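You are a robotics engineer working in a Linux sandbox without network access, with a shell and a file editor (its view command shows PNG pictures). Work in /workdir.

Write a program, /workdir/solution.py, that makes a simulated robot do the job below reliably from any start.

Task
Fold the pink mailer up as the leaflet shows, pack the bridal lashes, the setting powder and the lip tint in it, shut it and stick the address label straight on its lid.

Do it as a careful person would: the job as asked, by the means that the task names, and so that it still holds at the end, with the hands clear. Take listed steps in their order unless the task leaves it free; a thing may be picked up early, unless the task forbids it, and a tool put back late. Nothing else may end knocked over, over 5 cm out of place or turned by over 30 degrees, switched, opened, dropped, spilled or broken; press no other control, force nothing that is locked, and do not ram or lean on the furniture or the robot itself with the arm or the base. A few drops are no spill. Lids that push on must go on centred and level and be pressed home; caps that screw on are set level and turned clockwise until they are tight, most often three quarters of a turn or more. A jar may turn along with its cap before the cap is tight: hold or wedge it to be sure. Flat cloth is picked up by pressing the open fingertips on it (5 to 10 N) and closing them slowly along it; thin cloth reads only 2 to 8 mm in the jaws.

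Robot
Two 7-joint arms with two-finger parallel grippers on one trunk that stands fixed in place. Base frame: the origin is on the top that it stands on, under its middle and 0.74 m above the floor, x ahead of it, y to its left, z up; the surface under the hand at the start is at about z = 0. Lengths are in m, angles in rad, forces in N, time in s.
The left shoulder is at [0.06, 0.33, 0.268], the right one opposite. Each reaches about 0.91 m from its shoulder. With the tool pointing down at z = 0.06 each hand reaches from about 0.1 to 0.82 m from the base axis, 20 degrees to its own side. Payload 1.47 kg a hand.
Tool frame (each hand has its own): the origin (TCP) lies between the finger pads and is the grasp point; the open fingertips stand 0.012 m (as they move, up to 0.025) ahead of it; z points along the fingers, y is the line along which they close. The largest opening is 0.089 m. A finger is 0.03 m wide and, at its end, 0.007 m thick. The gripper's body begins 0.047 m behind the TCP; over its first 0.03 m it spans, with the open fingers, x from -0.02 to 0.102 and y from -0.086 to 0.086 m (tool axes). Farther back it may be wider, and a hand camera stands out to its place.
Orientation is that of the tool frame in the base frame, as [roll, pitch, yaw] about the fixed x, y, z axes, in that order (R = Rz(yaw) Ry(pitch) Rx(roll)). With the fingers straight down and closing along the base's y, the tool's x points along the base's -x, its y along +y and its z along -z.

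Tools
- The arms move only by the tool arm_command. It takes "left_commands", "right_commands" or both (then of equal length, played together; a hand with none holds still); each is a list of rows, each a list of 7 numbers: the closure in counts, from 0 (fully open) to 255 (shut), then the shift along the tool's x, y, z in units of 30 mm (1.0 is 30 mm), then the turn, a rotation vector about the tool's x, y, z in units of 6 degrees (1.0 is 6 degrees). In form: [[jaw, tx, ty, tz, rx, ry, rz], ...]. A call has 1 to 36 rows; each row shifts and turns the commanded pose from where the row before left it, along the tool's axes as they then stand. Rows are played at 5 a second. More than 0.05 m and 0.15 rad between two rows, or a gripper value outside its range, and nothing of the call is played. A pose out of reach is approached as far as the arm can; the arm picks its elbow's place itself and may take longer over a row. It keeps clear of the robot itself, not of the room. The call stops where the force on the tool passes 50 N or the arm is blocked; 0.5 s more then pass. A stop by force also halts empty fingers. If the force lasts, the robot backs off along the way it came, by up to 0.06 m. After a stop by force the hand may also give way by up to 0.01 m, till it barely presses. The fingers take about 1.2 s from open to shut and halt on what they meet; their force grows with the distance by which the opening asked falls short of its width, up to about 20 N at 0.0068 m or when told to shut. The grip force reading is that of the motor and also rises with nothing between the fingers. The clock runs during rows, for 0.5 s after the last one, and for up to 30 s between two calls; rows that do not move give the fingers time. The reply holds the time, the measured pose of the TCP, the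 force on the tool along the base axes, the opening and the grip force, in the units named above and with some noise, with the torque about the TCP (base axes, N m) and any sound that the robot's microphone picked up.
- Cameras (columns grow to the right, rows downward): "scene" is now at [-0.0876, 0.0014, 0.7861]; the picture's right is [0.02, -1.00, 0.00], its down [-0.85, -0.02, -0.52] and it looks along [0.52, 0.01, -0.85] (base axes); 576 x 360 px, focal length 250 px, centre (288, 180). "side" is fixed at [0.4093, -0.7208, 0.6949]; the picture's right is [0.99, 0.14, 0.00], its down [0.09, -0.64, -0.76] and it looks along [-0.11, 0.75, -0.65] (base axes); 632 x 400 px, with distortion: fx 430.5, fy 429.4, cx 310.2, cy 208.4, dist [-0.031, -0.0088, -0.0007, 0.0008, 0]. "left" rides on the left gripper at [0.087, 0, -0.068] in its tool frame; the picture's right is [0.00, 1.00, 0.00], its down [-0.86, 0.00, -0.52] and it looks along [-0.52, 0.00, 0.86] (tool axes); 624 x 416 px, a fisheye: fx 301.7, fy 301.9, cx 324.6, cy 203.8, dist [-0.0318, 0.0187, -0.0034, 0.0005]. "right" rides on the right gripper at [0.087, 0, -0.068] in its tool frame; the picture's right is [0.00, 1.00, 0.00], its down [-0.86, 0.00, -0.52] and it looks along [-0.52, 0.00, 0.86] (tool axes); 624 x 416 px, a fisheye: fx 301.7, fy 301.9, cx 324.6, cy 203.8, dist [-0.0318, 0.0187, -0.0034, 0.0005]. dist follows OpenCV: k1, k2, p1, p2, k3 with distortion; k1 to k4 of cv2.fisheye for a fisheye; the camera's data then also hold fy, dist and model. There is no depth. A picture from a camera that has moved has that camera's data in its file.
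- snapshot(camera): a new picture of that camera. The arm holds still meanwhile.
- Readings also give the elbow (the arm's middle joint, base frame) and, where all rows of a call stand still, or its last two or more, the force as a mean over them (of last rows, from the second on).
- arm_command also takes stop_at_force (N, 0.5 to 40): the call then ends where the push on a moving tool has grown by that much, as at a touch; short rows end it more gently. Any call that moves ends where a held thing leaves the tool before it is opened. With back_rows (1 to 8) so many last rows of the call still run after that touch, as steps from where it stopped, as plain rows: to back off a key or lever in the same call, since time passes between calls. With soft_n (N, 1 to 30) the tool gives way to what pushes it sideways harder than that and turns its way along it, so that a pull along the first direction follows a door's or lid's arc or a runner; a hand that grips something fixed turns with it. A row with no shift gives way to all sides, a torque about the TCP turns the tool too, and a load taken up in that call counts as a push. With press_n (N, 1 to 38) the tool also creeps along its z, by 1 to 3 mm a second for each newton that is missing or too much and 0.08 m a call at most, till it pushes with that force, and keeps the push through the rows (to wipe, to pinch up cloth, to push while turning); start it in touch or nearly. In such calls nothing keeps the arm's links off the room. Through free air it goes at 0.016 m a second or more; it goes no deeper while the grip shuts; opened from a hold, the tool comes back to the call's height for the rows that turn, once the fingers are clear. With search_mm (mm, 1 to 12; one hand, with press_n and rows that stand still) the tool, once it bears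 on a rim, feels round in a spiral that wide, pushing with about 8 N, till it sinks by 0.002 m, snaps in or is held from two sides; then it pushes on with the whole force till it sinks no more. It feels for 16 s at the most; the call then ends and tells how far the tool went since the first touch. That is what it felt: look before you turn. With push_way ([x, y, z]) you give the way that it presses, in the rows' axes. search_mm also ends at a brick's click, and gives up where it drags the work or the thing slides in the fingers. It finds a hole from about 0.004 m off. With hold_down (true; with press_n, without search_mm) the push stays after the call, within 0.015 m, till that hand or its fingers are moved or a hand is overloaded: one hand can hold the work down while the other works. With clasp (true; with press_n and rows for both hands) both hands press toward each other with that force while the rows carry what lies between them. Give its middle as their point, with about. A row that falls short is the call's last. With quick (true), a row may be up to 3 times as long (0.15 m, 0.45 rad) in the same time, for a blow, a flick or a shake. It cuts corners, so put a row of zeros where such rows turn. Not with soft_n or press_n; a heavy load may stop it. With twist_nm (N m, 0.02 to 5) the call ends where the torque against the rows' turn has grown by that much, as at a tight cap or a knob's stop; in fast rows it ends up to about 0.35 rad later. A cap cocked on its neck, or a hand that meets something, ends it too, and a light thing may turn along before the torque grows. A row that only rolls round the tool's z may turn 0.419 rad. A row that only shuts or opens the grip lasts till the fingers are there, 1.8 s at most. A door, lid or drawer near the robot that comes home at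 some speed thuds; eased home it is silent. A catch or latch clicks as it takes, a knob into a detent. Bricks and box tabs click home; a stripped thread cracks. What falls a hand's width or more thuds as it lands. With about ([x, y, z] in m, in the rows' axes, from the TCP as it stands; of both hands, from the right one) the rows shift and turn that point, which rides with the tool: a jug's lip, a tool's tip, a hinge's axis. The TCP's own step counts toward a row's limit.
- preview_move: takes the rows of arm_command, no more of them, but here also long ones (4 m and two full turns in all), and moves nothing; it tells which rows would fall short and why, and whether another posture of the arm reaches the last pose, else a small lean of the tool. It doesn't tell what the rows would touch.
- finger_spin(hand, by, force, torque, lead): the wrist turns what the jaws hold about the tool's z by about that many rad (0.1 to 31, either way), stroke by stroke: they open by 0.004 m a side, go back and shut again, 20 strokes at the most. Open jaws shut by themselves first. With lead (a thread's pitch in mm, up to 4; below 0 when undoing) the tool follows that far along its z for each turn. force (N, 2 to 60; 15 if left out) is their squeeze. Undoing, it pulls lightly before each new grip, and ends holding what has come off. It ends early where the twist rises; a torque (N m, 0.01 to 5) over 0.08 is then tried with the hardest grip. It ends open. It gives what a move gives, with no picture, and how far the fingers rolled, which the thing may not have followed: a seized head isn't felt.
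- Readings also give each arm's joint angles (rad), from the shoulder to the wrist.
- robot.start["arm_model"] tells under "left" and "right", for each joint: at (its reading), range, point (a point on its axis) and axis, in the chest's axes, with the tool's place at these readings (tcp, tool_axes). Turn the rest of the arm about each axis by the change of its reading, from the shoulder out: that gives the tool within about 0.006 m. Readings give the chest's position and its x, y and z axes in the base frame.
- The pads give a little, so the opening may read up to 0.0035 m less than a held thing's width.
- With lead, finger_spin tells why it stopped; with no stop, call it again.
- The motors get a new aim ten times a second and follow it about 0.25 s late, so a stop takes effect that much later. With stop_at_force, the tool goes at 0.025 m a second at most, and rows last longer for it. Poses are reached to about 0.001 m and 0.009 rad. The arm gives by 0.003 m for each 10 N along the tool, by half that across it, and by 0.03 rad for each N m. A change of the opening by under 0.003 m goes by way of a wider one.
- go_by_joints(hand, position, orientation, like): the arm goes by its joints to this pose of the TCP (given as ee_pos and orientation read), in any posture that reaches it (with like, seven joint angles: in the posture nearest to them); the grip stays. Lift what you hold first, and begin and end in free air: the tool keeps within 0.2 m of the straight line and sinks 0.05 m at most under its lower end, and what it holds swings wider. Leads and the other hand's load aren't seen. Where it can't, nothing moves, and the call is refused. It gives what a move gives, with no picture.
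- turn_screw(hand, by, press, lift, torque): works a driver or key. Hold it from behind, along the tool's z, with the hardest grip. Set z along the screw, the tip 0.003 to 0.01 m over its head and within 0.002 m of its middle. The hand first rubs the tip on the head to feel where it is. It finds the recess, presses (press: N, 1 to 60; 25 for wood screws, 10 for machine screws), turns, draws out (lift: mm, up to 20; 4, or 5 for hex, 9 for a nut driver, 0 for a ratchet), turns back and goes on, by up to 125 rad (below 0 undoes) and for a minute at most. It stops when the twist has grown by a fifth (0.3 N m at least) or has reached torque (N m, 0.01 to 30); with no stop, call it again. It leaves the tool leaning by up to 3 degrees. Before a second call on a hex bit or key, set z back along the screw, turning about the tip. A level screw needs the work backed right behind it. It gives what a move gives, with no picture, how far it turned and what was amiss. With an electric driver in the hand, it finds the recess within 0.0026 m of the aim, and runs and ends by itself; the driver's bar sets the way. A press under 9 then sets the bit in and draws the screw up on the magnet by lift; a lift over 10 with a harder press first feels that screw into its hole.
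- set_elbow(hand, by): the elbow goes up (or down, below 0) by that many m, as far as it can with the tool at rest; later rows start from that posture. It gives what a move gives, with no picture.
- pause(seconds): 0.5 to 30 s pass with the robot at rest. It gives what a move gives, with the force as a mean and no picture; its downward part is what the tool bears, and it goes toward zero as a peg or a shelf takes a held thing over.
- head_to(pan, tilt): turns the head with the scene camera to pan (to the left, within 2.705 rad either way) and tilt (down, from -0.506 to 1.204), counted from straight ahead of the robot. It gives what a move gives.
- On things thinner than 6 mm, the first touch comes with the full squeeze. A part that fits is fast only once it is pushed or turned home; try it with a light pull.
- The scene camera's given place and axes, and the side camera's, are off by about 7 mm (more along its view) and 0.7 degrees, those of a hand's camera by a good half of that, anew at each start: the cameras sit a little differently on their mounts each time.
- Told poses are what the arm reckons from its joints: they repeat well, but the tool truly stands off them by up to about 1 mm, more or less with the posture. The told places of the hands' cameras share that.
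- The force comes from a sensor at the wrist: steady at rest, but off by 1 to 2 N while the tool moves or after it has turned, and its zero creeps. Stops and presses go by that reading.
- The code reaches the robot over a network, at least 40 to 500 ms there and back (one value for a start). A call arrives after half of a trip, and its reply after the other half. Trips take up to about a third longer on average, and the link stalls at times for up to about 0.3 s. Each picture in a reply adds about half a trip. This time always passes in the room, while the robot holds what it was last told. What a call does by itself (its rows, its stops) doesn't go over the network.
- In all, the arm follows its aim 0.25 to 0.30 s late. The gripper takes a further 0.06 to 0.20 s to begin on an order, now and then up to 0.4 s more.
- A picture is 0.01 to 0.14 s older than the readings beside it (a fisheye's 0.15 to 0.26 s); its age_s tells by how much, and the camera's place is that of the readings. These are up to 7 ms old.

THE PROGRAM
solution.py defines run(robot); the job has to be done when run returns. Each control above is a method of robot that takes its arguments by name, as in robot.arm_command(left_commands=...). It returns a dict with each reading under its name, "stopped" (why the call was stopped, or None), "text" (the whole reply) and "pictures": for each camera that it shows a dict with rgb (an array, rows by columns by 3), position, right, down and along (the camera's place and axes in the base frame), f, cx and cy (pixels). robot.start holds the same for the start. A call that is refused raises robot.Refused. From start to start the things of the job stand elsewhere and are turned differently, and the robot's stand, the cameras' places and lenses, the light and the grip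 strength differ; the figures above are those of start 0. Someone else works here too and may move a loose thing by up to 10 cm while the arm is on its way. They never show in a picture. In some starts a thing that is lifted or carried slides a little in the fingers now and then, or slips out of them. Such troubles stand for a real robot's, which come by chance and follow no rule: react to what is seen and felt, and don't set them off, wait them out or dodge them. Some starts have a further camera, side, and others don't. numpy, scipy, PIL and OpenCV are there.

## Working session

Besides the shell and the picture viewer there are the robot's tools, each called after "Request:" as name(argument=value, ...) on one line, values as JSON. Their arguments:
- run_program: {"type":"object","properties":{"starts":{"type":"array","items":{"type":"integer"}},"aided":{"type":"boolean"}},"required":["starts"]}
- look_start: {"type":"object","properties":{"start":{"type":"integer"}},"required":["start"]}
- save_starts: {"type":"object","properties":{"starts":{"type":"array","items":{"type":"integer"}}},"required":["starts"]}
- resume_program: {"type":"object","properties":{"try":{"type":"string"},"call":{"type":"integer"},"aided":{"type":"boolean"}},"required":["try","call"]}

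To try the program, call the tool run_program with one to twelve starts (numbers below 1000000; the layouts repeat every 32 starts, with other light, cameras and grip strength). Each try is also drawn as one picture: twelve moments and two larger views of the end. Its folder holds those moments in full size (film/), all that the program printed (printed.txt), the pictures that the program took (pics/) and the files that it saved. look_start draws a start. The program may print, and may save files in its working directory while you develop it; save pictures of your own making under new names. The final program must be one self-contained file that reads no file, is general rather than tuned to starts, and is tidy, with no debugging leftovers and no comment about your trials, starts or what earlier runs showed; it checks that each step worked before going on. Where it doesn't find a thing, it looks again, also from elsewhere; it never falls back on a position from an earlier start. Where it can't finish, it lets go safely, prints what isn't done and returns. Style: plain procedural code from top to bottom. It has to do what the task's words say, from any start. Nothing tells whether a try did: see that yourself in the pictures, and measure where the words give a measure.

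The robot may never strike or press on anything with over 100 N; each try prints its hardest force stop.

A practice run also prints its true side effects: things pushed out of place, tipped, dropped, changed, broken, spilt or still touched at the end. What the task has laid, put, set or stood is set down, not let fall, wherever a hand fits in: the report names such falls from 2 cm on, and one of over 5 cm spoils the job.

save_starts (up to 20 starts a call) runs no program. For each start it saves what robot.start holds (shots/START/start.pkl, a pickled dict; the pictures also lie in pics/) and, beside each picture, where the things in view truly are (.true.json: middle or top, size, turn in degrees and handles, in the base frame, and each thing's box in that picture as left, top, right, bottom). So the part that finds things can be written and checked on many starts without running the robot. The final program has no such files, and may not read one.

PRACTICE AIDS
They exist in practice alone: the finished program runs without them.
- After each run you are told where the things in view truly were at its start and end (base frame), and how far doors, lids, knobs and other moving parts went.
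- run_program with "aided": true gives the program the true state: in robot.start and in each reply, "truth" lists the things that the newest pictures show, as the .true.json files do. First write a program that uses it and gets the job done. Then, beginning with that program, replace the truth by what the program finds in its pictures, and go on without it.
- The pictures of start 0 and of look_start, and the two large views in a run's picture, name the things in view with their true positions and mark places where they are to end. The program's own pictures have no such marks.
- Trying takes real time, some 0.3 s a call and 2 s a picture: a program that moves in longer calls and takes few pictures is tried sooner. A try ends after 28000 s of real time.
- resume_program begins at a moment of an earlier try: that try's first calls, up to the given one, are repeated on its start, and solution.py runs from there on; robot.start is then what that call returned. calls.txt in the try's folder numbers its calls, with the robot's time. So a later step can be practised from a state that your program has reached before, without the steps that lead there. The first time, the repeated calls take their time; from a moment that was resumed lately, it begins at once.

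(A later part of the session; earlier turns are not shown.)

```bash
cd /workdir; cat dev/shut.py dev/main.py; cat dev/dbg.py; cat tmp/l.sh
```

```text
# ---------------------------------------------------------------- packing

def sight(name):
    """Looks at a thing from close by with the nearer hand. Tells that hand, and the thing's top centre and yaw."""
    for swing in (0, 40, -40):
        hand, centre = nearer_hand(name), S['things'][name][0]
        out = (centre - SHOULDER[hand]) * [1, 1, 0]
        radial = np.clip(bearing(out), *((-55, 100) if hand == 'left' else (-100, 55)))
        stand = SHOULDER[hand] * [1, 1, 0] + max(np.linalg.norm(out), 200) * heading(radial) + 190 * UP
        park(partner(hand), (min if hand == 'left' else max)(stand[1], M['y']))
        travel({hand: (stand, tool(radial + swing, 8), OPEN)})
        straighten(hand)
        found = find(look(hand), name, TOP[name], centre)
        if found:
            S['things'][name] = found
            return hand, *found
    search([name], look('scene'))
    return nearer_hand(name), *S['things'][name]


def grip_for(hand, name, top, yaw):
    """The most upright grip across an item that the arm can reach: its pitch and pose."""
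    radial = bearing(top - SHOULDER[hand])
    length, width, height = SIZE[name]
    for pitch in sorted(range(-36, 37, 3), key=abs):
        for quarter in (0, 90) if length == width else (0,):
            axes = tool(radial + wrap(yaw + quarter - radial, 180), pitch)
            lift = 3 + 16 * np.sin(np.radians(abs(pitch))) - height
            grip = top + lift * UP - ahead(width) * axes[:, 2], axes
            if spare_reach(hand, wrist(grip)) > 6:
                return pitch, grip
    raise Failed(f'the {name} is out of reach')


def set_down(hand, where, width):
    travel({hand: shifted(where, 8 * UP)})
    expect(opening(hand) > width - 6, 'it slipped out of the fingers')
    move({hand: [shifted(where, -0.5 * UP)]}, step=3)
    S['load'] = None
    move({hand: [(*S['aim'][hand], width + 8), shifted(S['aim'][hand], 90 * UP)]})


def pick_up(name):
    """Grips an item, after a last look from just above it. Tells the hand, its pitch, and the item's top centre in the tool's frame."""
    width = SIZE[name][1]
    hand, top, yaw = sight(name)
    for _ in range(3):
        travel({hand: (*shifted(grip_for(hand, name, top, yaw)[1], 35 * UP), OPEN)}, 0)
        views, before = look(hand), top
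        top, yaw = S['things'][name] = find(views, name, TOP[name], top) or (top, yaw)
        expect(shows(*views, name, top), 'it is no longer there')
        if np.linalg.norm(top - before) < 11:
            top = (top + before) / 2
            break
    pitch, grip = grip_for(hand, name, top, yaw)
    move({hand: [(*S['aim'][hand], width + 24), shifted(grip, 25 * UP), grip, (*grip, 0)]})
    expect(abs(opening(hand) - width) < 7, 'the fingers missed it')
    S['load'] = hand, grip, width
    return hand, pitch, grip[1].T @ (top - grip[0])


def pack(name):
    """Lays an item in the middle of the mailer, on top of those already in it."""
    length, width, height = SIZE[name]
    hand, place = nearer_hand(name), (0, 4, 3 + height + sum(SIZE[other][2] for other in S['packed']))

    def ease(where):
        return hand_margin(hand, where, mailer_place())

    def inside(pitch, spot=(0, 0, 5)):
        return max((at(place, tool(azimuth, pitch), spot) for azimuth in ((-90,) if length == width else (0, 180))), key=ease)

    pitch = grip_for(hand, name, *S['things'][name])[0]
    if ease(inside(pitch)) < 6:
        grip_front(side_of(S['carrier'] or hand))
        make_room({side_of(hand): [inside(pitch)]})
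    release()
    review('lid')
    hand, pitch, spot = pick_up(name)
    set_down(hand, inside(pitch, spot), width)
    move({hand: [(*shifted(S['aim'][hand], 30 * UP), OPEN)]})
    expect(shows(*look(hand), name, to_base(place)), 'it is not seen in the mailer')
    S['packed'].append(name)


# ---------------------------------------------------------------- shutting

def lid_hinge():
    return BACK_CREASE + turn('x', M['back']) @ (0, 68.9, 0)


def fold_wing(side):
    """Sweeps a wing of the open lid round with one finger and pinches it flat against the lid till it sets."""
    worker = hand_on(side)

    def finger(out, forward, gap):
        slope = M['back'] + M['lid']
        point = lid_hinge() + turn('x', slope - 90) @ (side * (82 + out), -forward, 52)
        return (*at(point, turn('x', slope - 82) @ outward(side, -45), (-16, side * gap / 2, ahead(gap))), gap)

    grip_front(-side)
    make_room({side: [finger(95, -30, 56), finger(15, 52, 56), finger(-34, 5, 0)]})
    travel({worker: finger(95, -30, 56)})
    way = [finger(*p) for p in ((49, -30, 56), (49, -6, 56), (42, 25, 56), (29, 45, 56), (15, 52, 56), (0, 52, 60), (-15, 46, 60),
                                (-26, 37, 52), (-32, 29, 40), (-34, 20, 25), (-34, 9, 8), (-34, 5, 0))]
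    move({worker: way})
    wait(7)
    pinched = opening(worker)
    move({worker: way[-3:3:-1] + [finger(60, 52, 56)]})
    settle(worker)
    expect(6 < pinched < 12, 'the wing was not caught')
    M['wing', side] = 100
    review('lid')


def bend_tuck(side):
    """Pinches the tuck flap and pushes the lid back under it till its crease sets."""
    worker = hand_on(side)

    def pinch(slope, upright):
        attitude = turn('x', upright - 90)
        return at(lid_hinge() + turn('x', slope) @ (20 * side, 99.7, 0) + attitude @ (0, 0, 30), attitude @ outward(side, -15))

    grip_front(-side)
    make_room({side: [pinch(M['back'] + M['lid'], 85), pinch(35, 107), pinch(12, 129)]}, bends=[{'lid': 12 - M['back'], 'tuck': 115}])
    way = [pinch(*p) for p in np.linspace((M['back'] + M['lid'], 85), (12, 129), 6)]
    travel({worker: (*shifted(way[0], mailer_axes() @ (0, 18, 50)), 80)})
    move({worker: [shifted(way[0], mailer_axes() @ (0, 18, 0)), (*way[0], 0)]})
    expect(opening(worker) > 1.5, 'the tuck flap was not caught')
    move({worker: way[1:]})
    wait(7)
    move({worker: [pinch(30, 124), pinch(48, 119)]})
    let_go(worker, 50, 50)
    nudge(worker, mailer_axes() @ (110 * side, 0, 20))
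    M['tuck'] = 65
    review('lid', 'tuck')
    expect(M['tuck'] > 50, 'the tuck flap is not bent')


def close_lid(side):
    """While one hand holds a side wall down, the other lays the lid over, steers the tuck flap in and presses it home."""
    holder, worker = hand_on(-side), hand_on(side)

    def on_wall():
        return at((-89 * side, 8, 78), outward(-side, -19), (-16, 0, ahead(50)))

    def tip_at(y, z, lean=0):
        return at((0, y, z), outward(side, -8, lean), (16, 0, 25))

    def on_lid(angle, above=3):
        return tip_at(*((0, 55, 70.4) + turn('x', angle) @ (0, 84, -above))[1:])

    review('lid', 'tuck')
    if M['lid'] < 0:
        grip_front(side)
        make_room({side: [tip_at(160, 112), tip_at(-74, 130, 12)], -side: [on_wall()]}, [(0, -45), (-95 * side, -20)])
    travel({holder: (*on_wall(), 50)})
    hold(holder, push=22)
    release()
    travel({worker: (*tip_at(160, 112), 0)})
    move({worker: [tip_at(125, 130), tip_at(95, 147), on_lid(90, 7), on_lid(110, 6), on_lid(130, 5), on_lid(150), on_lid(174)]})
    wait(8)
    move({worker: [on_lid(150), on_lid(130, 8), tip_at(-50, 150, 12), tip_at(-74, 130, 12)]})
    move({worker: [tip_at(y, z, 12) for y, z in ((-64, 110), (-55, 104), (-45, 101), (-41, 98), (-41, 86), (-41, 74))]}, step=8)
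    move({worker: [tip_at(-62, 85, 10), tip_at(-52, 135), tip_at(-10, 135)]})
    move({worker: [tip_at(-12, 110), tip_at(-24, 92), tip_at(-33, 78), tip_at(-37, 72), tip_at(-39, 69)]}, step=12)
    wait(3)
    let_up(worker, 60)
    let_up(holder)
    M.update({'back': 90, 'lid': 90, 'tuck': 90, ('wing', 1): 90, ('wing', -1): 90})
    review('lid')
    expect(M['lid'] > 84, 'the lid does not stay shut')


# ---------------------------------------------------------------- labelling

def label_grip(end, centre, yaw, droop=0):
    """The pose of a level hand on one end of a label's free edge; droop swings the other end down."""
    axes = tool(yaw + 90 - 90 * end, 0, 90 * end) @ turn('z', -droop * end)
    return centre + 29.5 * end * heading(yaw) - axes @ (-15, 0, 33), axes


def over_lid(end, height):
    return label_grip(end, to_base((0, 4, 72 + height)), M['yaw'], 10)


def on_label(side, x, z, gap=20):
    """The pose of the hand on that side with its fingertips on the label's middle line."""
    return (*at((x * side, 4, z), outward(side), (0, 0, ahead(20))), gap)


def present_lid():
    """Slides the shut mailer between both hands to where a level hand can get over its lid."""
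    holder = nearer_hand(LABEL)
    end, sides = LEFTWARD[holder], {hand: side_of(hand) for hand in HANDS}

    def beside(clear):
        return {hand: (*at((side * (110.8 + clear), 0, 35), outward(sides['right'])), 50) for hand, side in sides.items()}

    review()
    held = over_lid(end, 22)
    needs = {holder: [held, shifted(held, -50 * held[1][:, 2]), shifted(held, 30 * held[1][:, 0])], partner(holder): [on_label(-end, 48, 72)]}
    path = way_to_room(beside(10), needs, [(-60, -30), (60, -30)], facing=90 if holder == 'left' else 40)
    if path:
        travel(beside(12))
        move({hand: [where] for hand, where in beside(-1).items()}, step=4)
        slide(HANDS, path)
        move({hand: [where] for hand, where in beside(12).items()})
        review('lid')


def take_label():
    """Peels the label off its feeder from one end."""
    hand, centre, yaw = sight(LABEL)
    end, back, stand = LEFTWARD[hand], 35 * heading(yaw - 90), S['aim'][hand]
    grip = label_grip(end, centre, yaw)
    travel({hand: (*shifted(grip, back), 20)}, 160)
    move({hand: [grip, (*grip, 0)]})
    way = [label_grip(end, centre + rise * UP, yaw, droop) for rise, droop in ((0.5, 4), (1, 8), (2, 12), (3, 16), (5, 20), (40, 20))]
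    move({hand: way}, step=5)
    move({hand: [label_grip(end, centre + back + 70 * UP, yaw)]})
    S['labeller'] = hand
    travel({hand: stand}, 160)
    left_behind = find(look(hand), LABEL, TOP[LABEL], centre)
    expect(not left_behind or np.linalg.norm(left_behind[0] - centre) > 25, 'it stayed on its feeder')


def label_line(hand, height):
    """Looks how far the label over the lid is off the lid's middle line, and by how many degrees it is turned."""
    side = LEFTWARD[hand]
    travel({hand: on_label(side, 35, 160, OPEN)})
    points = max((to_mailer(points) for points in patches(*look(hand), LABEL, height)), default=np.zeros((0, 3)),
                 key=lambda points: (abs(points[:, :2]) < 45).all(1).sum())
    expect(len(points) > 2000, 'the label is not seen over the lid')
    along = (side * points[:, 0]).max() - side * points[:, 0]
    slope, offset = np.polyfit(*points[(along > 9) & (along < 52), :2].T, 1)
    return offset, np.degrees(np.arctan(slope))


def lay_label():
    """One hand holds the label straight over the lid, and the other presses its free end on."""
    holder = S['labeller']
    expect(holder, 'it is no longer in the fingers')
    presser, end = partner(holder), LEFTWARD[holder]
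    travel({holder: over_lid(end, 45)}, 170)
    offset, skew = label_line(presser, 100)
    held = shifted(swung(over_lid(end, 22), (0, offset, 0), 'z', -skew), mailer_axes() @ (0, np.clip(4 - offset, -10, 0), 0))
    move({holder: [shifted(held, 23 * UP), held]}, step=6)
    move({presser: [on_label(-end, 48, 80)]})
    move({presser: [on_label(-end, 48, 70)] * 2}, step=2)
    held, S['labeller'] = shifted(held, 4 * UP), None
    move({holder: [(*held, 8), shifted(held, mailer_axes() @ (25 * end, 0, 0))]}, step=5)
    nudge(holder, mailer_axes() @ (80 * end, -20, 40))
    let_up(presser, 25)


def press_label():
    presser = partner(nearer_hand(LABEL))
    side = LEFTWARD[presser]
    park(partner(presser))
    travel({presser: on_label(side, 25, 97)}, 0)
    for x in (25, 0, -28):
        move({presser: [on_label(side, x, 97), on_label(side, x, 78)]})
        move({presser: [on_label(side, x, 69)] * 2}, step=3)
        move({presser: [on_label(side, x, 97)]})
    offset, skew = label_line(presser, 72)
    expect(abs(offset) < 20 and abs(skew) < 6, 'it does not lie straight on the lid')


# ---------------------------------------------------------------- the job

def withdraw():
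    """Backs out of a stopped move, puts back what a hand carries, lets go of the mailer and takes both hands up and aside."""
    load, S['load'], S['carrier'] = S['load'], None, None
    if S['retreat']:
        play(S['retreat'])
    if load and opening(load[0]) > 10:
        set_down(*load)
    for hand in HANDS:
        where = pose(hand)
        if where[0][2] < 240 and hand != S['labeller']:
            play({hand: [(*where, max(opening(hand), 24)), shifted(where, 20 * UP - 30 * where[1][:, 2])]})
    for hand in HANDS:
        park(hand)


def attempt(aim, step, *arguments):
    """Runs a step, up to three times. Tells whether it worked."""
    for _ in range(3):
        try:
            step(*arguments)
            return True
        except (Failed, S['robot'].Refused) as trouble:
            print(f'Trying to {aim}: {trouble}.')
        with suppress(Failed, S['robot'].Refused):
            withdraw()
    return False


def plan():
    """The steps of the job. Which wall is creased first depends on whether the lid lies toward the robot or away from it."""
    if hand_on(1) == 'left':
        side = -1
        creasing = [('raise the front wall', raise_front, -side), ('crease the back wall', lever_back, side)]
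    else:
        side = side_of(HANDS[int(M['y'] < 0)])
        creasing = [('crease the back wall', lift_lid, side), ('raise the front wall', raise_front, -side)]
    return [*creasing, ('raise the back wall', push_back, side), ('lock one side', make_side, side), ('lock the other side', make_side, -side),
            *[(f'pack the {name}', pack, name) for name in (POWDER, LASHES, TINT)],
            ('fold one wing', fold_wing, side), ('fold the other wing', fold_wing, -side), ('bend the tuck flap', bend_tuck, -side),
            ('shut the lid', close_lid, side), ('make room for the label', present_lid), ('take the label', take_label),
            ('lay the label on', lay_label), ('press the label down', press_label)]


def run(robot):
    S['robot'] = robot
    note(robot.start)
    settle(*HANDS)
    S['gap'] = {hand: opening(hand) for hand in HANDS}
    if not attempt('find the things', survey):
        print('Nothing is done.')
        return
    steps = plan()
    while steps and attempt(*steps[0]):
        steps.pop(0)
    S['labeller'] = None
    attempt('clear the hands', withdraw)
    print('Not done: ' + ', '.join(step[0] for step in steps) + '.' if steps else 'The mailer is folded, packed, shut and labelled.')

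import sys, pickle, traceback, time, zlib, base64
np.set_printoptions(suppress=True, precision=1, linewidth=170)
T = {}; FRESH = set(); STATES = []; LOG = []; RESUME = None; STOP = None; SPY = ()
def log(*a, end='\n'):
    with open('log.txt', 'a') as f: f.write(' '.join(map(str, a)) + end)
def fm(v, d=1): return ','.join(f'{round(float(x), d) + 0:g}' for x in v)
def short(n): return ''.join(w[0] for w in n.split())
def where_from(k=4):
    f = sys._getframe(1); names = []
    while f:
        if f.f_code.co_name not in ('play', 'move', 'expect', 'call', 'nudge', 'attempt', 'run'): names.append(f'{f.f_code.co_name}:{f.f_lineno}')
        f = f.f_back
    return ' '.join(names[:k])
def take(r):
    for t in r.get('truth') or []:
        n = t['name'].replace('pink mailer ', ''); T[n] = t; FRESH.add(n)
class Proxy:
    def __init__(s, r): s.r = r; s.start = r.start; s.Refused = r.Refused
    def __getattr__(s, n):
        def call(**k):
            try: r = getattr(s.r, n)(**k)
            except s.Refused as e: log('  REFUSED', n, e, where_from()); raise
            if n != 'snapshot': FRESH.clear()
            take(r)
            if n == 'set_elbow': log('  elbow', f"t{r['time_s']:.0f}", k['hand'], fm(np.degrees(S['reply'][k['hand'] + '_joint angles']), 0), '->', fm(np.degrees(r[k['hand'] + '_joint angles']), 0))
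            odd = [l for l in r.get('text', '').split('\n') if any(w in l for w in ('out of reach', 'limit', 'blocked', 'heard', 'stopped in')) and 'stop_at_force' not in k]
            if odd: log(f"   ! t{r.get('time_s', 0):.0f}", ' | '.join(odd).replace('; the commanded pose is now the measured one', '')[:200], where_from(2))
            return r
        return call
def snap(*cams):
    for c in cams:
        if c in CAMS: S['robot'].snapshot(camera=c)
def tip(h, spot=TIP):
    p, R = pose(h); return to_mailer(p + R @ np.array(spot, float))
NAMES = {'front wall': 'front', 'back wall': 'back', 'lid': 'lid', 'tuck flap': 'tuck',
         **{f'{w} {a}': (b, s) for w, s in (('left', -1), ('right', 1)) for a, b in (('front ear', 'front ear'), ('back ear', 'back ear'), ('outer wall', 'outer'), ('wall top', 'top'), ('inner wall', 'inner'), ('lid wing', 'wing'))}}
def state():
    s = ' '.join(f"{short(n)}={T[n]['now']:.0f}/{M[k]:.0f}" for n, k in NAMES.items() if n in FRESH and (abs(T[n]['now'] - M[k]) > 3.5 or isinstance(k, str) and abs(M[k]) > 3))
    if 'pink mailer' in FRESH:
        m = T['pink mailer']; s += f" d={fm(to_mailer(1000 * np.array(m['centre']))[:2])},{wrap(m['yaw'] - M['yaw']):.1f}" + (f" tilt={m['tilt']}" if m['tilt'] else '')
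    return s
def check(tag='', hands=HANDS):
    log(f"  {tag} t{S['reply']['time_s']:.0f}", *[f"{h[0].upper()}({fm(tip(h), 0)})F({fm(force(h) @ mailer_axes(), 0)})o{opening(h):.1f}" for h in hands], state())
_locate, _expect, _attempt, _play, _run, _find, _bare, _plan, _survey = locate, expect, attempt, play, run, find, bareness, plan, survey
def bareness(v):
    S['bare'] = _bare(v); return S['bare']
def locate(*c):
    t = time.process_time(); before = dict(M)
    try: _locate(*c)
    finally:
        log(f"  loc t{S['reply']['time_s']:.0f} ({fm([M['x'], M['y'], M['yaw']], 0)})", state(), f"b{100 * S['bare']:.1f} {time.process_time() - t:.0f}s")
        LOG.append(dict(kind='loc', t=S['reply']['time_s'], before=before, after=dict(M), creases=c, truth={n: T[n] for n in FRESH}))
def find(views, name, top, near=None):
    r = _find(views, name, top, near)
    log('  find', name[:6], r and (fm([*r[0][:2], r[1]], 0), name in T and fm([*(r[0] - 1000 * np.array(T[name]['centre']))[:2], wrap(r[1] - T[name]['yaw'], 90), T[name]['tilt']])))
    return r
_line = label_line
def label_line(*a):
    r = _line(*a); t = T.get(LABEL)
    log('  line', fm(r), t and (fm([*to_mailer(1000 * np.array(t['centre'])), wrap(t['yaw'] - M['yaw'], 180), t['tilt']]), t['foot_top_z']), state()); return r
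def expect(c, trouble):
    if not c: log('  FAIL', trouble, where_from(2)); snap('scene', 'side'); check('at fail')
    _expect(c, trouble)
def attempt(aim, *a):
    if STOP and aim.startswith(STOP): snap('scene', 'side'); check('stop'); raise KeyboardInterrupt
    log(f"# {aim} t{S['reply']['time_s']:.1f}")
    STATES.append((aim, S['reply']['time_s'], zlib.compress(pickle.dumps(({k: (np.float16(np.minimum(v, 90)) if k == 'room' else v) for k, v in S.items() if k not in ('robot', 'reply', 'reviewed')}, dict(M))))))
    return _attempt(aim, *a)
SLOW = ()
def play(ways, step=45.0, **options):
    if not options and where_from(1).split(':')[0] in SLOW and len(ways) == 1 and len(*ways.values()) > 1:
        (h, way), = ways.items()
        for w in way:
            if not _play({h: [w]}, step): return False
            snap('side' if 'side' in CAMS else 'scene', partner(h)); check(where_from(1), (h,))
        return True
    before = {h: (S['aim'][h], list(S['reply'][h + '_joint angles'])) for h in ways}
    ok = _play(ways, step, **options); at_ = where_from()
    for h, way in ways.items():
        LOG.append(dict(kind='play', hand=h, q0=before[h][1], q1=list(S['reply'][h + '_joint angles']), ok=ok, t=S['reply']['time_s'], F=force(h), at=at_, tip=tip(h), opening=opening(h),
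                        path=[before[h][0]] + way))
    if any(n + ':' in at_ for n in SPY): snap('side' if 'side' in CAMS else 'scene'); check(at_.split()[0])
    return ok
def survey():
    if not RESUME: return _survey()
    s, m = pickle.loads(zlib.decompress(base64.b64decode(RESUME[1]))); S.update(s); S['room'] = S['room'].astype(float); M.update(m)
def plan():
    if RESUME: yaw, M['yaw'] = M['yaw'], (90 if np.isfinite(S['edge']) else -90)
    steps = _plan()
    if RESUME: M['yaw'] = yaw
    while RESUME and not steps[0][0].startswith(RESUME[0]): steps.pop(0)
    return steps
def run(robot):
    global CAMS
    take(robot.start); CAMS = list(robot.start['pictures']) if not RESUME else RESUME[2]
    robot = Proxy(robot)
    if 'left_ee_pos' not in robot.start: robot.start = robot.pause(seconds=0.5)
    try: _run(robot)
    except KeyboardInterrupt: pass
    except Exception: log(traceback.format_exc()); raise
    finally: pickle.dump((LOG, STATES), open('log.pkl', 'wb'))
#!/bin/bash
# l.sh RUN [n]: troubles of each start of a run
for d in /workdir/runs/$1_start*; do echo "=== ${d##*/}"; awk '/^#/{h=$0;next} /!.*click|left the tool/{next} /!|FAIL|at fail|REFUSED|Error/{if(h)print h;h="";print}' $d/log.txt | sed 's/, approached as far as the arm can: row [0-9]*//; s/ (the readings are from after the stop)//; s/<module>:74//; s/the force on the tool passed its limit at/force/' | cut -c1-200 | head -${2:-8}; grep "^label\|^The mailer" $d/printed.txt; done
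```

```bash
cd /workdir; python3 - <<'E'
s=open('dev/dbg.py').read()
s=s.replace("and 'stop_at_force' not in k]","and 'stop_at_force' not in k and n != 'set_elbow']")
open('dev/dbg.py','w').write(s)
E
sed -i 's#/!.\*click|left the tool/#/!.*click|left the tool|travel:282/#' tmp/l.sh; tmp/l.sh 096 14; ls runs/096_start23 runs/ | tail -30; cat tmp/j.py; cat dev/mk.py
```

```text
=== 096_start19
# fold one wing t733.2
  FAIL the wing was not caught fold_wing:1169 
  at fail t777 L(-150,69,117)F(0,-1,-1)o56.4 R(0,-53,39)F(0,0,-1)o2.7 fw=90/90 bw=91/85 llw=14/0 d=-0.3,-1.1,0.7
The mailer is folded, packed, shut and labelled.
=== 096_start23
# lock the other side t460.2
   ! t488 left hand out of reach (row 8: joint 1 at its end (1 is at the shoulder); short by 0.021 m and 0.122 rad) fold_ears:983 make_side:1049
  FAIL a hand was stopped on its way fold_ears:983 make_side:1049
  at fail t488 L(-124,20,18)F(-1,0,0)o0.0 R(-1,-53,40)F(1,0,0)o2.8 fw=90/90 lbe=63/-24 d=0.9,-1,-0.3
   ! t489 left hand out of reach (row 1: joint 1 at its end (1 is at the shoulder); short by 0.019 m and 0.105 rad) withdraw:1334 
# make room for the label t851.5
   ! t878 stopped in row 15 (right hand): force 50 N travel:277 park:572
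  FAIL an arm could not get to its place travel:279 park:572
  at fail t878 L(114,130,163)F(0,0,-1)o88.8 R(138,2,47)F(0,0,0)o50.4 fw=90/90 bw=88/90 l=93/93 tf=86/90 lwt=84/90 liw=95/90 llw=103/90 rwt=85/90 riw=95/90 rlw=102/90 d=0.2,-4.1,-0.8
   ! t880 stopped in row 7 (left hand): force 50 N withdraw:1334 
The mailer is folded, packed, shut and labelled.
=== 096_start6
# crease the back wall t25.2
   ! t152 stopped in row 6 (right hand): force 50 N lift_lid:863 
  FAIL a hand was stopped on its way lift_lid:863 
  at fail t152 L(-21,17,287)F(1,2,0)o0.0 R(53,-67,6)F(0,0,0)o0.0 fw=4/0 bw=43/0 d=-1,0.5,0.6
# raise the front wall t170.2
   ! t189 left hand out of reach (row 36: the arm would meet the robot's body; short by 0.041 m and 0.052 rad) travel:277 raise_flap:792
  FAIL an arm could not get to its place travel:279 raise_flap:792
  at fail t189 L(-78,-118,115)F(1,1,-1)o44.1 R(55,23,6)F(0,0,0)o0.0 fw=4/0 bw=43/42 d=-0.5,-1.2,0.3
   ! t190 left hand out of reach (row 1: the arm would meet the robot's body; short by 0.04 m and 0.052 rad) withdraw:1334 
   ! t229 left hand out of reach (row 36: the arm would meet the robot's body; short by 0.041 m and 0.052 rad) travel:277 raise_flap:792
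  FAIL an arm could not get to its place travel:279 raise_flap:792
  at fail t229 L(-78,-119,113)F(0,0,-1)o44.3 R(54,21,5)F(0,0,0)o0.0 fw=4/4 bw=43/42 d=-0.7,-1.4,0.3
   ! t230 left hand out of reach (row 1: the arm would meet the robot's body; short by 0.04 m and 0.052 rad) withdraw:1334 
   ! t270 left hand out of reach (row 36: the arm would meet the robot's body; short by 0.042 m and 0.052 rad) travel:277 raise_flap:792
=== 096_start9
# lock the other side t430.3
   ! t494 left hand out of reach (row 1: the arm would meet the other arm; short by 0.004 m and 0.14 rad) roll_side:1034 make_side:1053
  FAIL a hand was stopped on its way roll_side:1034 make_side:1053
  at fail t494 L(-90,-3,23)F(1,0,0)o16.3 R(-2,-53,39)F(0,-1,-1)o2.8 fw=90/90 low=90/0 lwt=71/0 liw=103/0 d=-1.4,-1.5,0.3
   ! t495 left hand out of reach (row 1: the arm would meet the other arm; short by 0.002 m and 0.07 rad) withdraw:1334 
090_start19
091_start13
091_start19
091_start2
091_start24
091_start6
091_start9
092_start6
093_start9
094_start16
094_start19
094_start23
094_start24
094_start6
094_start9
095_start23
096_start19
096_start23
096_start6
096_start9

runs/096_start23:
calls.txt
film
film.png
log.pkl
log.txt
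pics
printed.txt
solution.py
import sys,pickle,numpy as np
L=pickle.load(open(f'runs/{sys.argv[1]}/log.pkl','rb')); L=L[0] if isinstance(L,tuple) else L
a,b=map(float,sys.argv[2:4])
f=lambda v,d=0:','.join(f'{round(float(x),d)+0:g}' for x in v)
for e in L:
    if a<=e['t']<=b and 'hand' in e: print(f"{e['t']:.0f}",e['hand'][0],' '.join(str(e['at']).split('<mod')[0].split()[:2]),'' if e['ok'] else 'STOP','tip',f(e.get('tip',[]),1),'F',f(e['F']),'q',f(np.degrees(e['q1'])),'o%.1f'%e.get('opening',0))
# usage: mk.py [final] [from=RUN_startS:aim] [stop=aim] [spy=f1,f2] [extra=file]
import sys,pickle,base64,glob,os,py_compile
os.chdir('/workdir'); o=dict((a.split('=',1)+[1])[:2] for a in sys.argv[1:])
s=''.join(open(f'dev/{f}.py').read() for f in ('core','see','room','fold','shut','main'))
if 'final' not in o:
    s=s.replace("    if margin[spans] > min(","    log('  room', where_from(3).split()[-1], fm(start, 0), fm([margin[spans]], 0), '->', fm(places[tuple(cells[0])], 0), fm([margin[tuple(cells[0])], cost[tuple(cells[0])]], 0))\n    if margin[spans] > min(")
    s+=open('dev/dbg.py').read()
    if 'stop' in o: s+=f"STOP = {o['stop']!r}\n"
    if 'spy' in o: s+=f"SPY = {o['spy'].split(',')!r}\n"
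    if 'slow' in o: s+=f"SLOW = {o['slow'].split(',')!r}\n"
    if 'extra' in o: s+=open(o['extra']).read()
    if 'from' in o:
        run,aim=o['from'].split(':'); st=[x for x in pickle.load(open(f'runs/{run}/log.pkl','rb'))[1] if x[0].startswith(aim)][0]
        calls=[l.split() for l in open(f'runs/{run}/calls.txt') if l[0].isdigit()]
        print('resume',run,'call',[c[0] for c in calls if float(c[1])<=st[1]+0.06 and c[3]!='snapshot'][-1],st[:2],[' '.join(c) for c in calls if abs(float(c[1])-st[1])<1.5])
        cams=['scene','left','right']+['side']*bool(glob.glob(f"runs/*_{run.split('_')[1]}/pics/*side.png"))
        s+=f"RESUME = ({st[0]!r}, {base64.b64encode(st[2])!r}, {cams!r})\n"
open('solution.py','w').write(s); py_compile.compile('solution.py',doraise=True)
```

View /workdir/runs/096_start23/film.png

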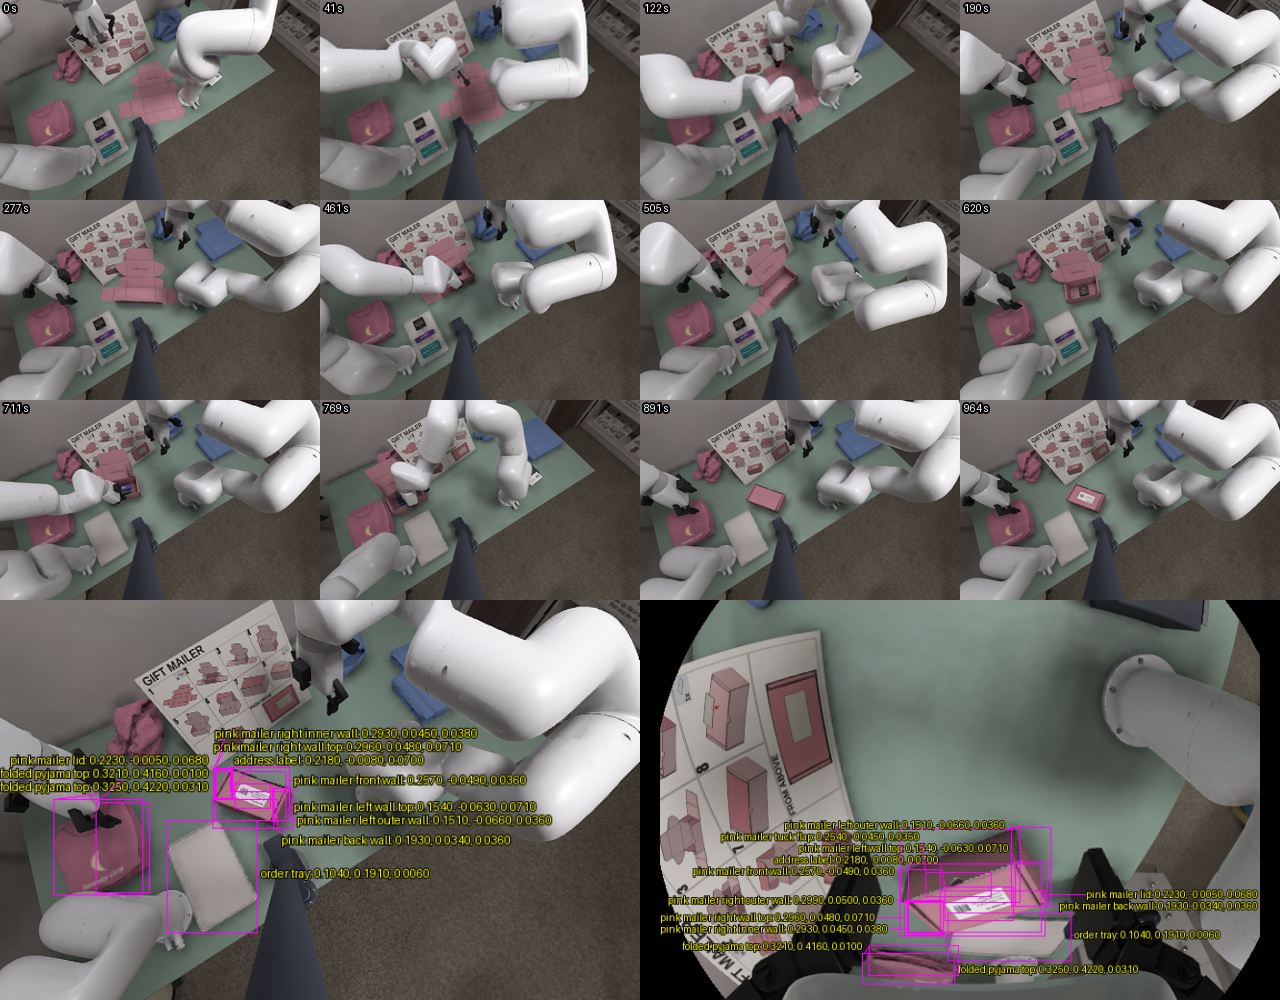

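```bash
cd /workdir; python3 tmp/j.py 096_start23 850 900; grep -A12 "make room for the label" runs/096_start23/log.txt | cut -c1-220; echo; python3 tmp/j.py 096_start6 100 160;  python3 tmp/j.py 096_start9 470 496
```

```text
850 r travel:277 park:572  tip 252.4,-6,234.4 F 0,0,0 q 6,-55,6,153,5,82,91 o88.5
866 l travel:277 present_lid:1263  tip -121.3,-0.2,35.4 F 0,0,0 q 56,-16,-2,166,0,30,-26 o49.6
866 r travel:277 present_lid:1263  tip 123.1,1.1,35.5 F 1,0,0 q 15,-21,33,167,21,32,109 o50.4
868 l present_lid:1264  tip -110.2,-0.1,35 F 1,0,0 q 57,-13,-1,164,-1,30,-25 o50.1
868 r present_lid:1264  tip 110.4,-0.3,34.4 F 1,-1,0 q 15,-20,34,166,21,32,111 o50.4
873 l slide:713 present_lid:1265  tip 31.6,-112.2,34.6 F 0,-2,-1 q 66,6,14,141,-3,32,121 o50.1
873 r slide:713 present_lid:1265  tip -77.3,79,34 F 2,1,0 q 27,18,31,129,-15,37,30 o50.4
874 l present_lid:1266  tip -122.6,1.1,34.2 F 0,0,0 q 67,8,14,140,-4,33,123 o49.6
874 r present_lid:1266  tip 122.3,-0.4,33.6 F 0,0,0 q 27,19,30,126,-16,39,30 o50.4
878 l travel:277 park:572 STOP tip 113.8,129.7,162.6 F 0,0,-1 q 52,-48,-5,162,-7,67,112 o88.8
880 l withdraw:1334 STOP tip 109.2,124.6,158.8 F 0,0,0 q 51,-47,-6,162,-5,65,113 o88.8
881 l withdraw:1340  tip 109.7,124.5,208.9 F 1,0,-1 q 50,-49,-5,155,-3,74,112 o88.8
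882 r withdraw:1340  tip 138.4,-1.1,93.9 F 0,-1,0 q 26,17,32,116,-10,53,28 o50.4
884 l travel:277 park:572  tip 194,165.5,234.7 F 0,0,0 q 40,-54,-13,152,-10,82,113 o88.8
888 r travel:277 park:572  tip -119.8,-223.5,236 F 1,0,0 q -1,-55,14,152,12,83,86 o88.8
897 r travel:277 sight:1069  tip -457.3,-306.8,164.8 F 0,0,0 q -29,-97,-40,167,-48,102,51 o88.8
# make room for the label t851.5
  room <module>:74 242,-25,-81 -331 -> 222,-5,39 12,56
   ! t878 stopped in row 15 (right hand): the force on the tool passed its limit at 50 N (the readings are from after the stop) travel:277 park:572
  FAIL an arm could not get to its place travel:279 park:572
  at fail t878 L(114,130,163)F(0,0,-1)o88.8 R(138,2,47)F(0,0,0)o50.4 fw=90/90 bw=88/90 l=93/93 tf=86/90 lwt=84/90 liw=95/90 llw=103/90 rwt=85/90 riw=95/90 rlw=102/90 d=0.2,-4.1,-0.8
   ! t880 stopped in row 7 (left hand): the force on the tool passed its limit at 50 N (the readings are from after the stop) withdraw:1334 <module>:74
  loc t890 (225,-8,39) fw=90/90 bw=88/90 l=93/93 tf=86/90 lwt=84/90 liw=95/90 llw=103/90 rwt=85/90 riw=95/90 rlw=102/90 b1.0 0s
  room <module>:74 225,-8,39 12 -> 225,-8,39 12,0
# take the label t890.5
  elbow t898 right -29,-97,-40,167,-48,102,51 -> -78,-72,-10,172,-12,73,11
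  find addres ('57,-495,278', '-0.1,-0.7,-0.4,0')
  find addres None
# lay the label on t920.4

102 l lift_lid:851  tip -20.4,226.8,31.3 F 2,-1,3 q -8,-3,27,153,33,41,89 o2.7
106 r travel:277 park:572  tip 323.9,126.4,234.5 F -2,1,3 q 32,-45,3,149,2,76,91 o88.8
109 l slide:713 make_room:727  tip -44.8,290.1,31.1 F 1,0,3 q -12,1,23,150,37,35,102 o2.7
120 r travel:277 lift_lid:855  tip 56,-58.5,6.1 F 0,0,0 q 109,3,-40,154,3,24,-145 o0.0
121 r hold:306 lift_lid:856  tip 55.9,-57.6,3.2 F 0,0,0 q 109,3,-39,154,5,23,-146 o0.0
123 r hold:306 lift_lid:856  tip 55.9,-57.4,2.7 F 0,-3,6 q 108,4,-39,154,5,23,-146 o0.0
124 r hold:306 lift_lid:856  tip 55.9,-57.3,2.6 F -2,-6,14 q 108,4,-39,154,5,23,-146 o0.0
125 r hold:306 lift_lid:856  tip 55.9,-57.3,2.5 F -4,-7,22 q 108,4,-39,154,6,23,-147 o0.0
126 r hold:306 lift_lid:856  tip 55.9,-57.2,2.5 F -5,-7,28 q 108,4,-39,154,6,23,-147 o0.0
128 r hold:306 lift_lid:856  tip 55.8,-57.2,2.4 F -2,-6,29 q 108,3,-39,154,6,23,-146 o0.0
129 r hold:306 lift_lid:856  tip 55.9,-57.2,2.4 F -2,-4,28 q 108,3,-39,154,6,22,-147 o0.0
131 l lift_lid:857  tip -19.3,28.6,197.3 F 6,-6,2 q 5,-57,27,159,44,76,132 o3.2
140 l lift_lid:859  tip -21.6,176.8,150.5 F 3,2,2 q -9,-27,22,151,35,60,113 o3.2
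140 r let_up:313 lift_lid:860  tip 55.9,-57.4,15.1 F 0,0,0 q 108,0,-40,155,0,25,-142 o0.0
141 r lift_lid:861  tip 55,-70,4.5 F 0,0,0 q 108,1,-38,156,2,23,-143 o0.0
142 r hold:306 lift_lid:862  tip 54.6,-70,2.8 F 0,-1,1 q 108,2,-38,156,3,23,-143 o0.0
144 r hold:306 lift_lid:862  tip 54.6,-69.9,2.5 F -1,-4,10 q 108,2,-38,156,3,23,-144 o0.0
145 r hold:306 lift_lid:862  tip 54.5,-69.9,2.4 F -3,-6,16 q 108,2,-38,156,3,23,-144 o0.0
146 r hold:306 lift_lid:862  tip 54.5,-69.9,2.3 F -4,-6,22 q 108,2,-38,156,4,23,-144 o0.0
147 r hold:306 lift_lid:862  tip 54.5,-69.7,2.3 F -3,-7,28 q 108,2,-38,156,4,23,-144 o0.0
149 r hold:306 lift_lid:862  tip 54.5,-69.7,2.3 F -2,-6,30 q 108,2,-38,156,4,22,-144 o0.0
150 r hold:306 lift_lid:862  tip 54.4,-69.7,2.3 F -2,-2,27 q 108,2,-38,156,4,22,-144 o0.0
152 l lift_lid:863 STOP tip -21,17.2,287.2 F 2,0,0 q 1,-60,23,146,39,90,136 o0.0
154 l withdraw:1334  tip -19.9,157.7,172.4 F 2,1,0 q -9,-32,23,151,36,65,115 o0.0
155 l withdraw:1340  tip -27.4,163.3,210.2 F 2,0,0 q -10,-34,20,146,33,73,116 o23.9
157 r withdraw:1340  tip 53.7,-66.6,56.3 F 0,0,0 q 104,-12,-36,155,-13,33,-132 o23.9
159 l travel:277 park:572  tip -185.6,175.7,225 F 3,-1,-1 q -7,-57,7,155,5,82,73 o88.8
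473 l fold_ears:985 make_side:1049  tip -169,-24.2,15.1 F 0,0,0 q 38,2,-7,153,52,32,51 o0.0
479 l travel:277 roll_side:1024  tip -243.4,-5.4,137.9 F 0,0,0 q 17,-16,0,146,25,55,158 o0.0
481 r roll_side:1025 make_side:1053  tip 18.3,-54,69.5 F -1,0,-1 q 45,-29,30,174,136,11,56 o2.8
482 l roll_side:1027 make_side:1053  tip -224.4,-5.7,67.3 F 0,0,0 q 20,-7,3,150,32,41,153 o0.0
486 l roll_side:1029 make_side:1053  tip -99.6,-5.6,104.7 F 0,1,0 q 28,-10,14,147,34,41,173 o0.0
486 r roll_side:1029 make_side:1053  tip -1,-53.6,39.3 F -1,0,0 q 145,-12,-73,152,128,-17,53 o2.8
491 l roll_side:1031 make_side:1053  tip -91,-3.7,23.6 F -1,-1,-2 q -47,-43,100,137,55,51,171 o15.6
494 l roll_side:1034 make_side:1053 STOP tip -90.3,-2.7,23.4 F -1,-1,0 q -47,-43,101,137,55,51,171 o16.3
495 l withdraw:1334 STOP tip -90.4,-2.6,23.3 F 0,-1,0 q -47,-43,101,137,55,51,171 o16.1
```

```bash
cd /workdir; cat runs/096_start23/printed.txt | cut -c1-600
```

```text
Trying to lock the other side: a hand was stopped on its way.
Trying to make room for the label: an arm could not get to its place.
The mailer is folded, packed, shut and labelled.
```

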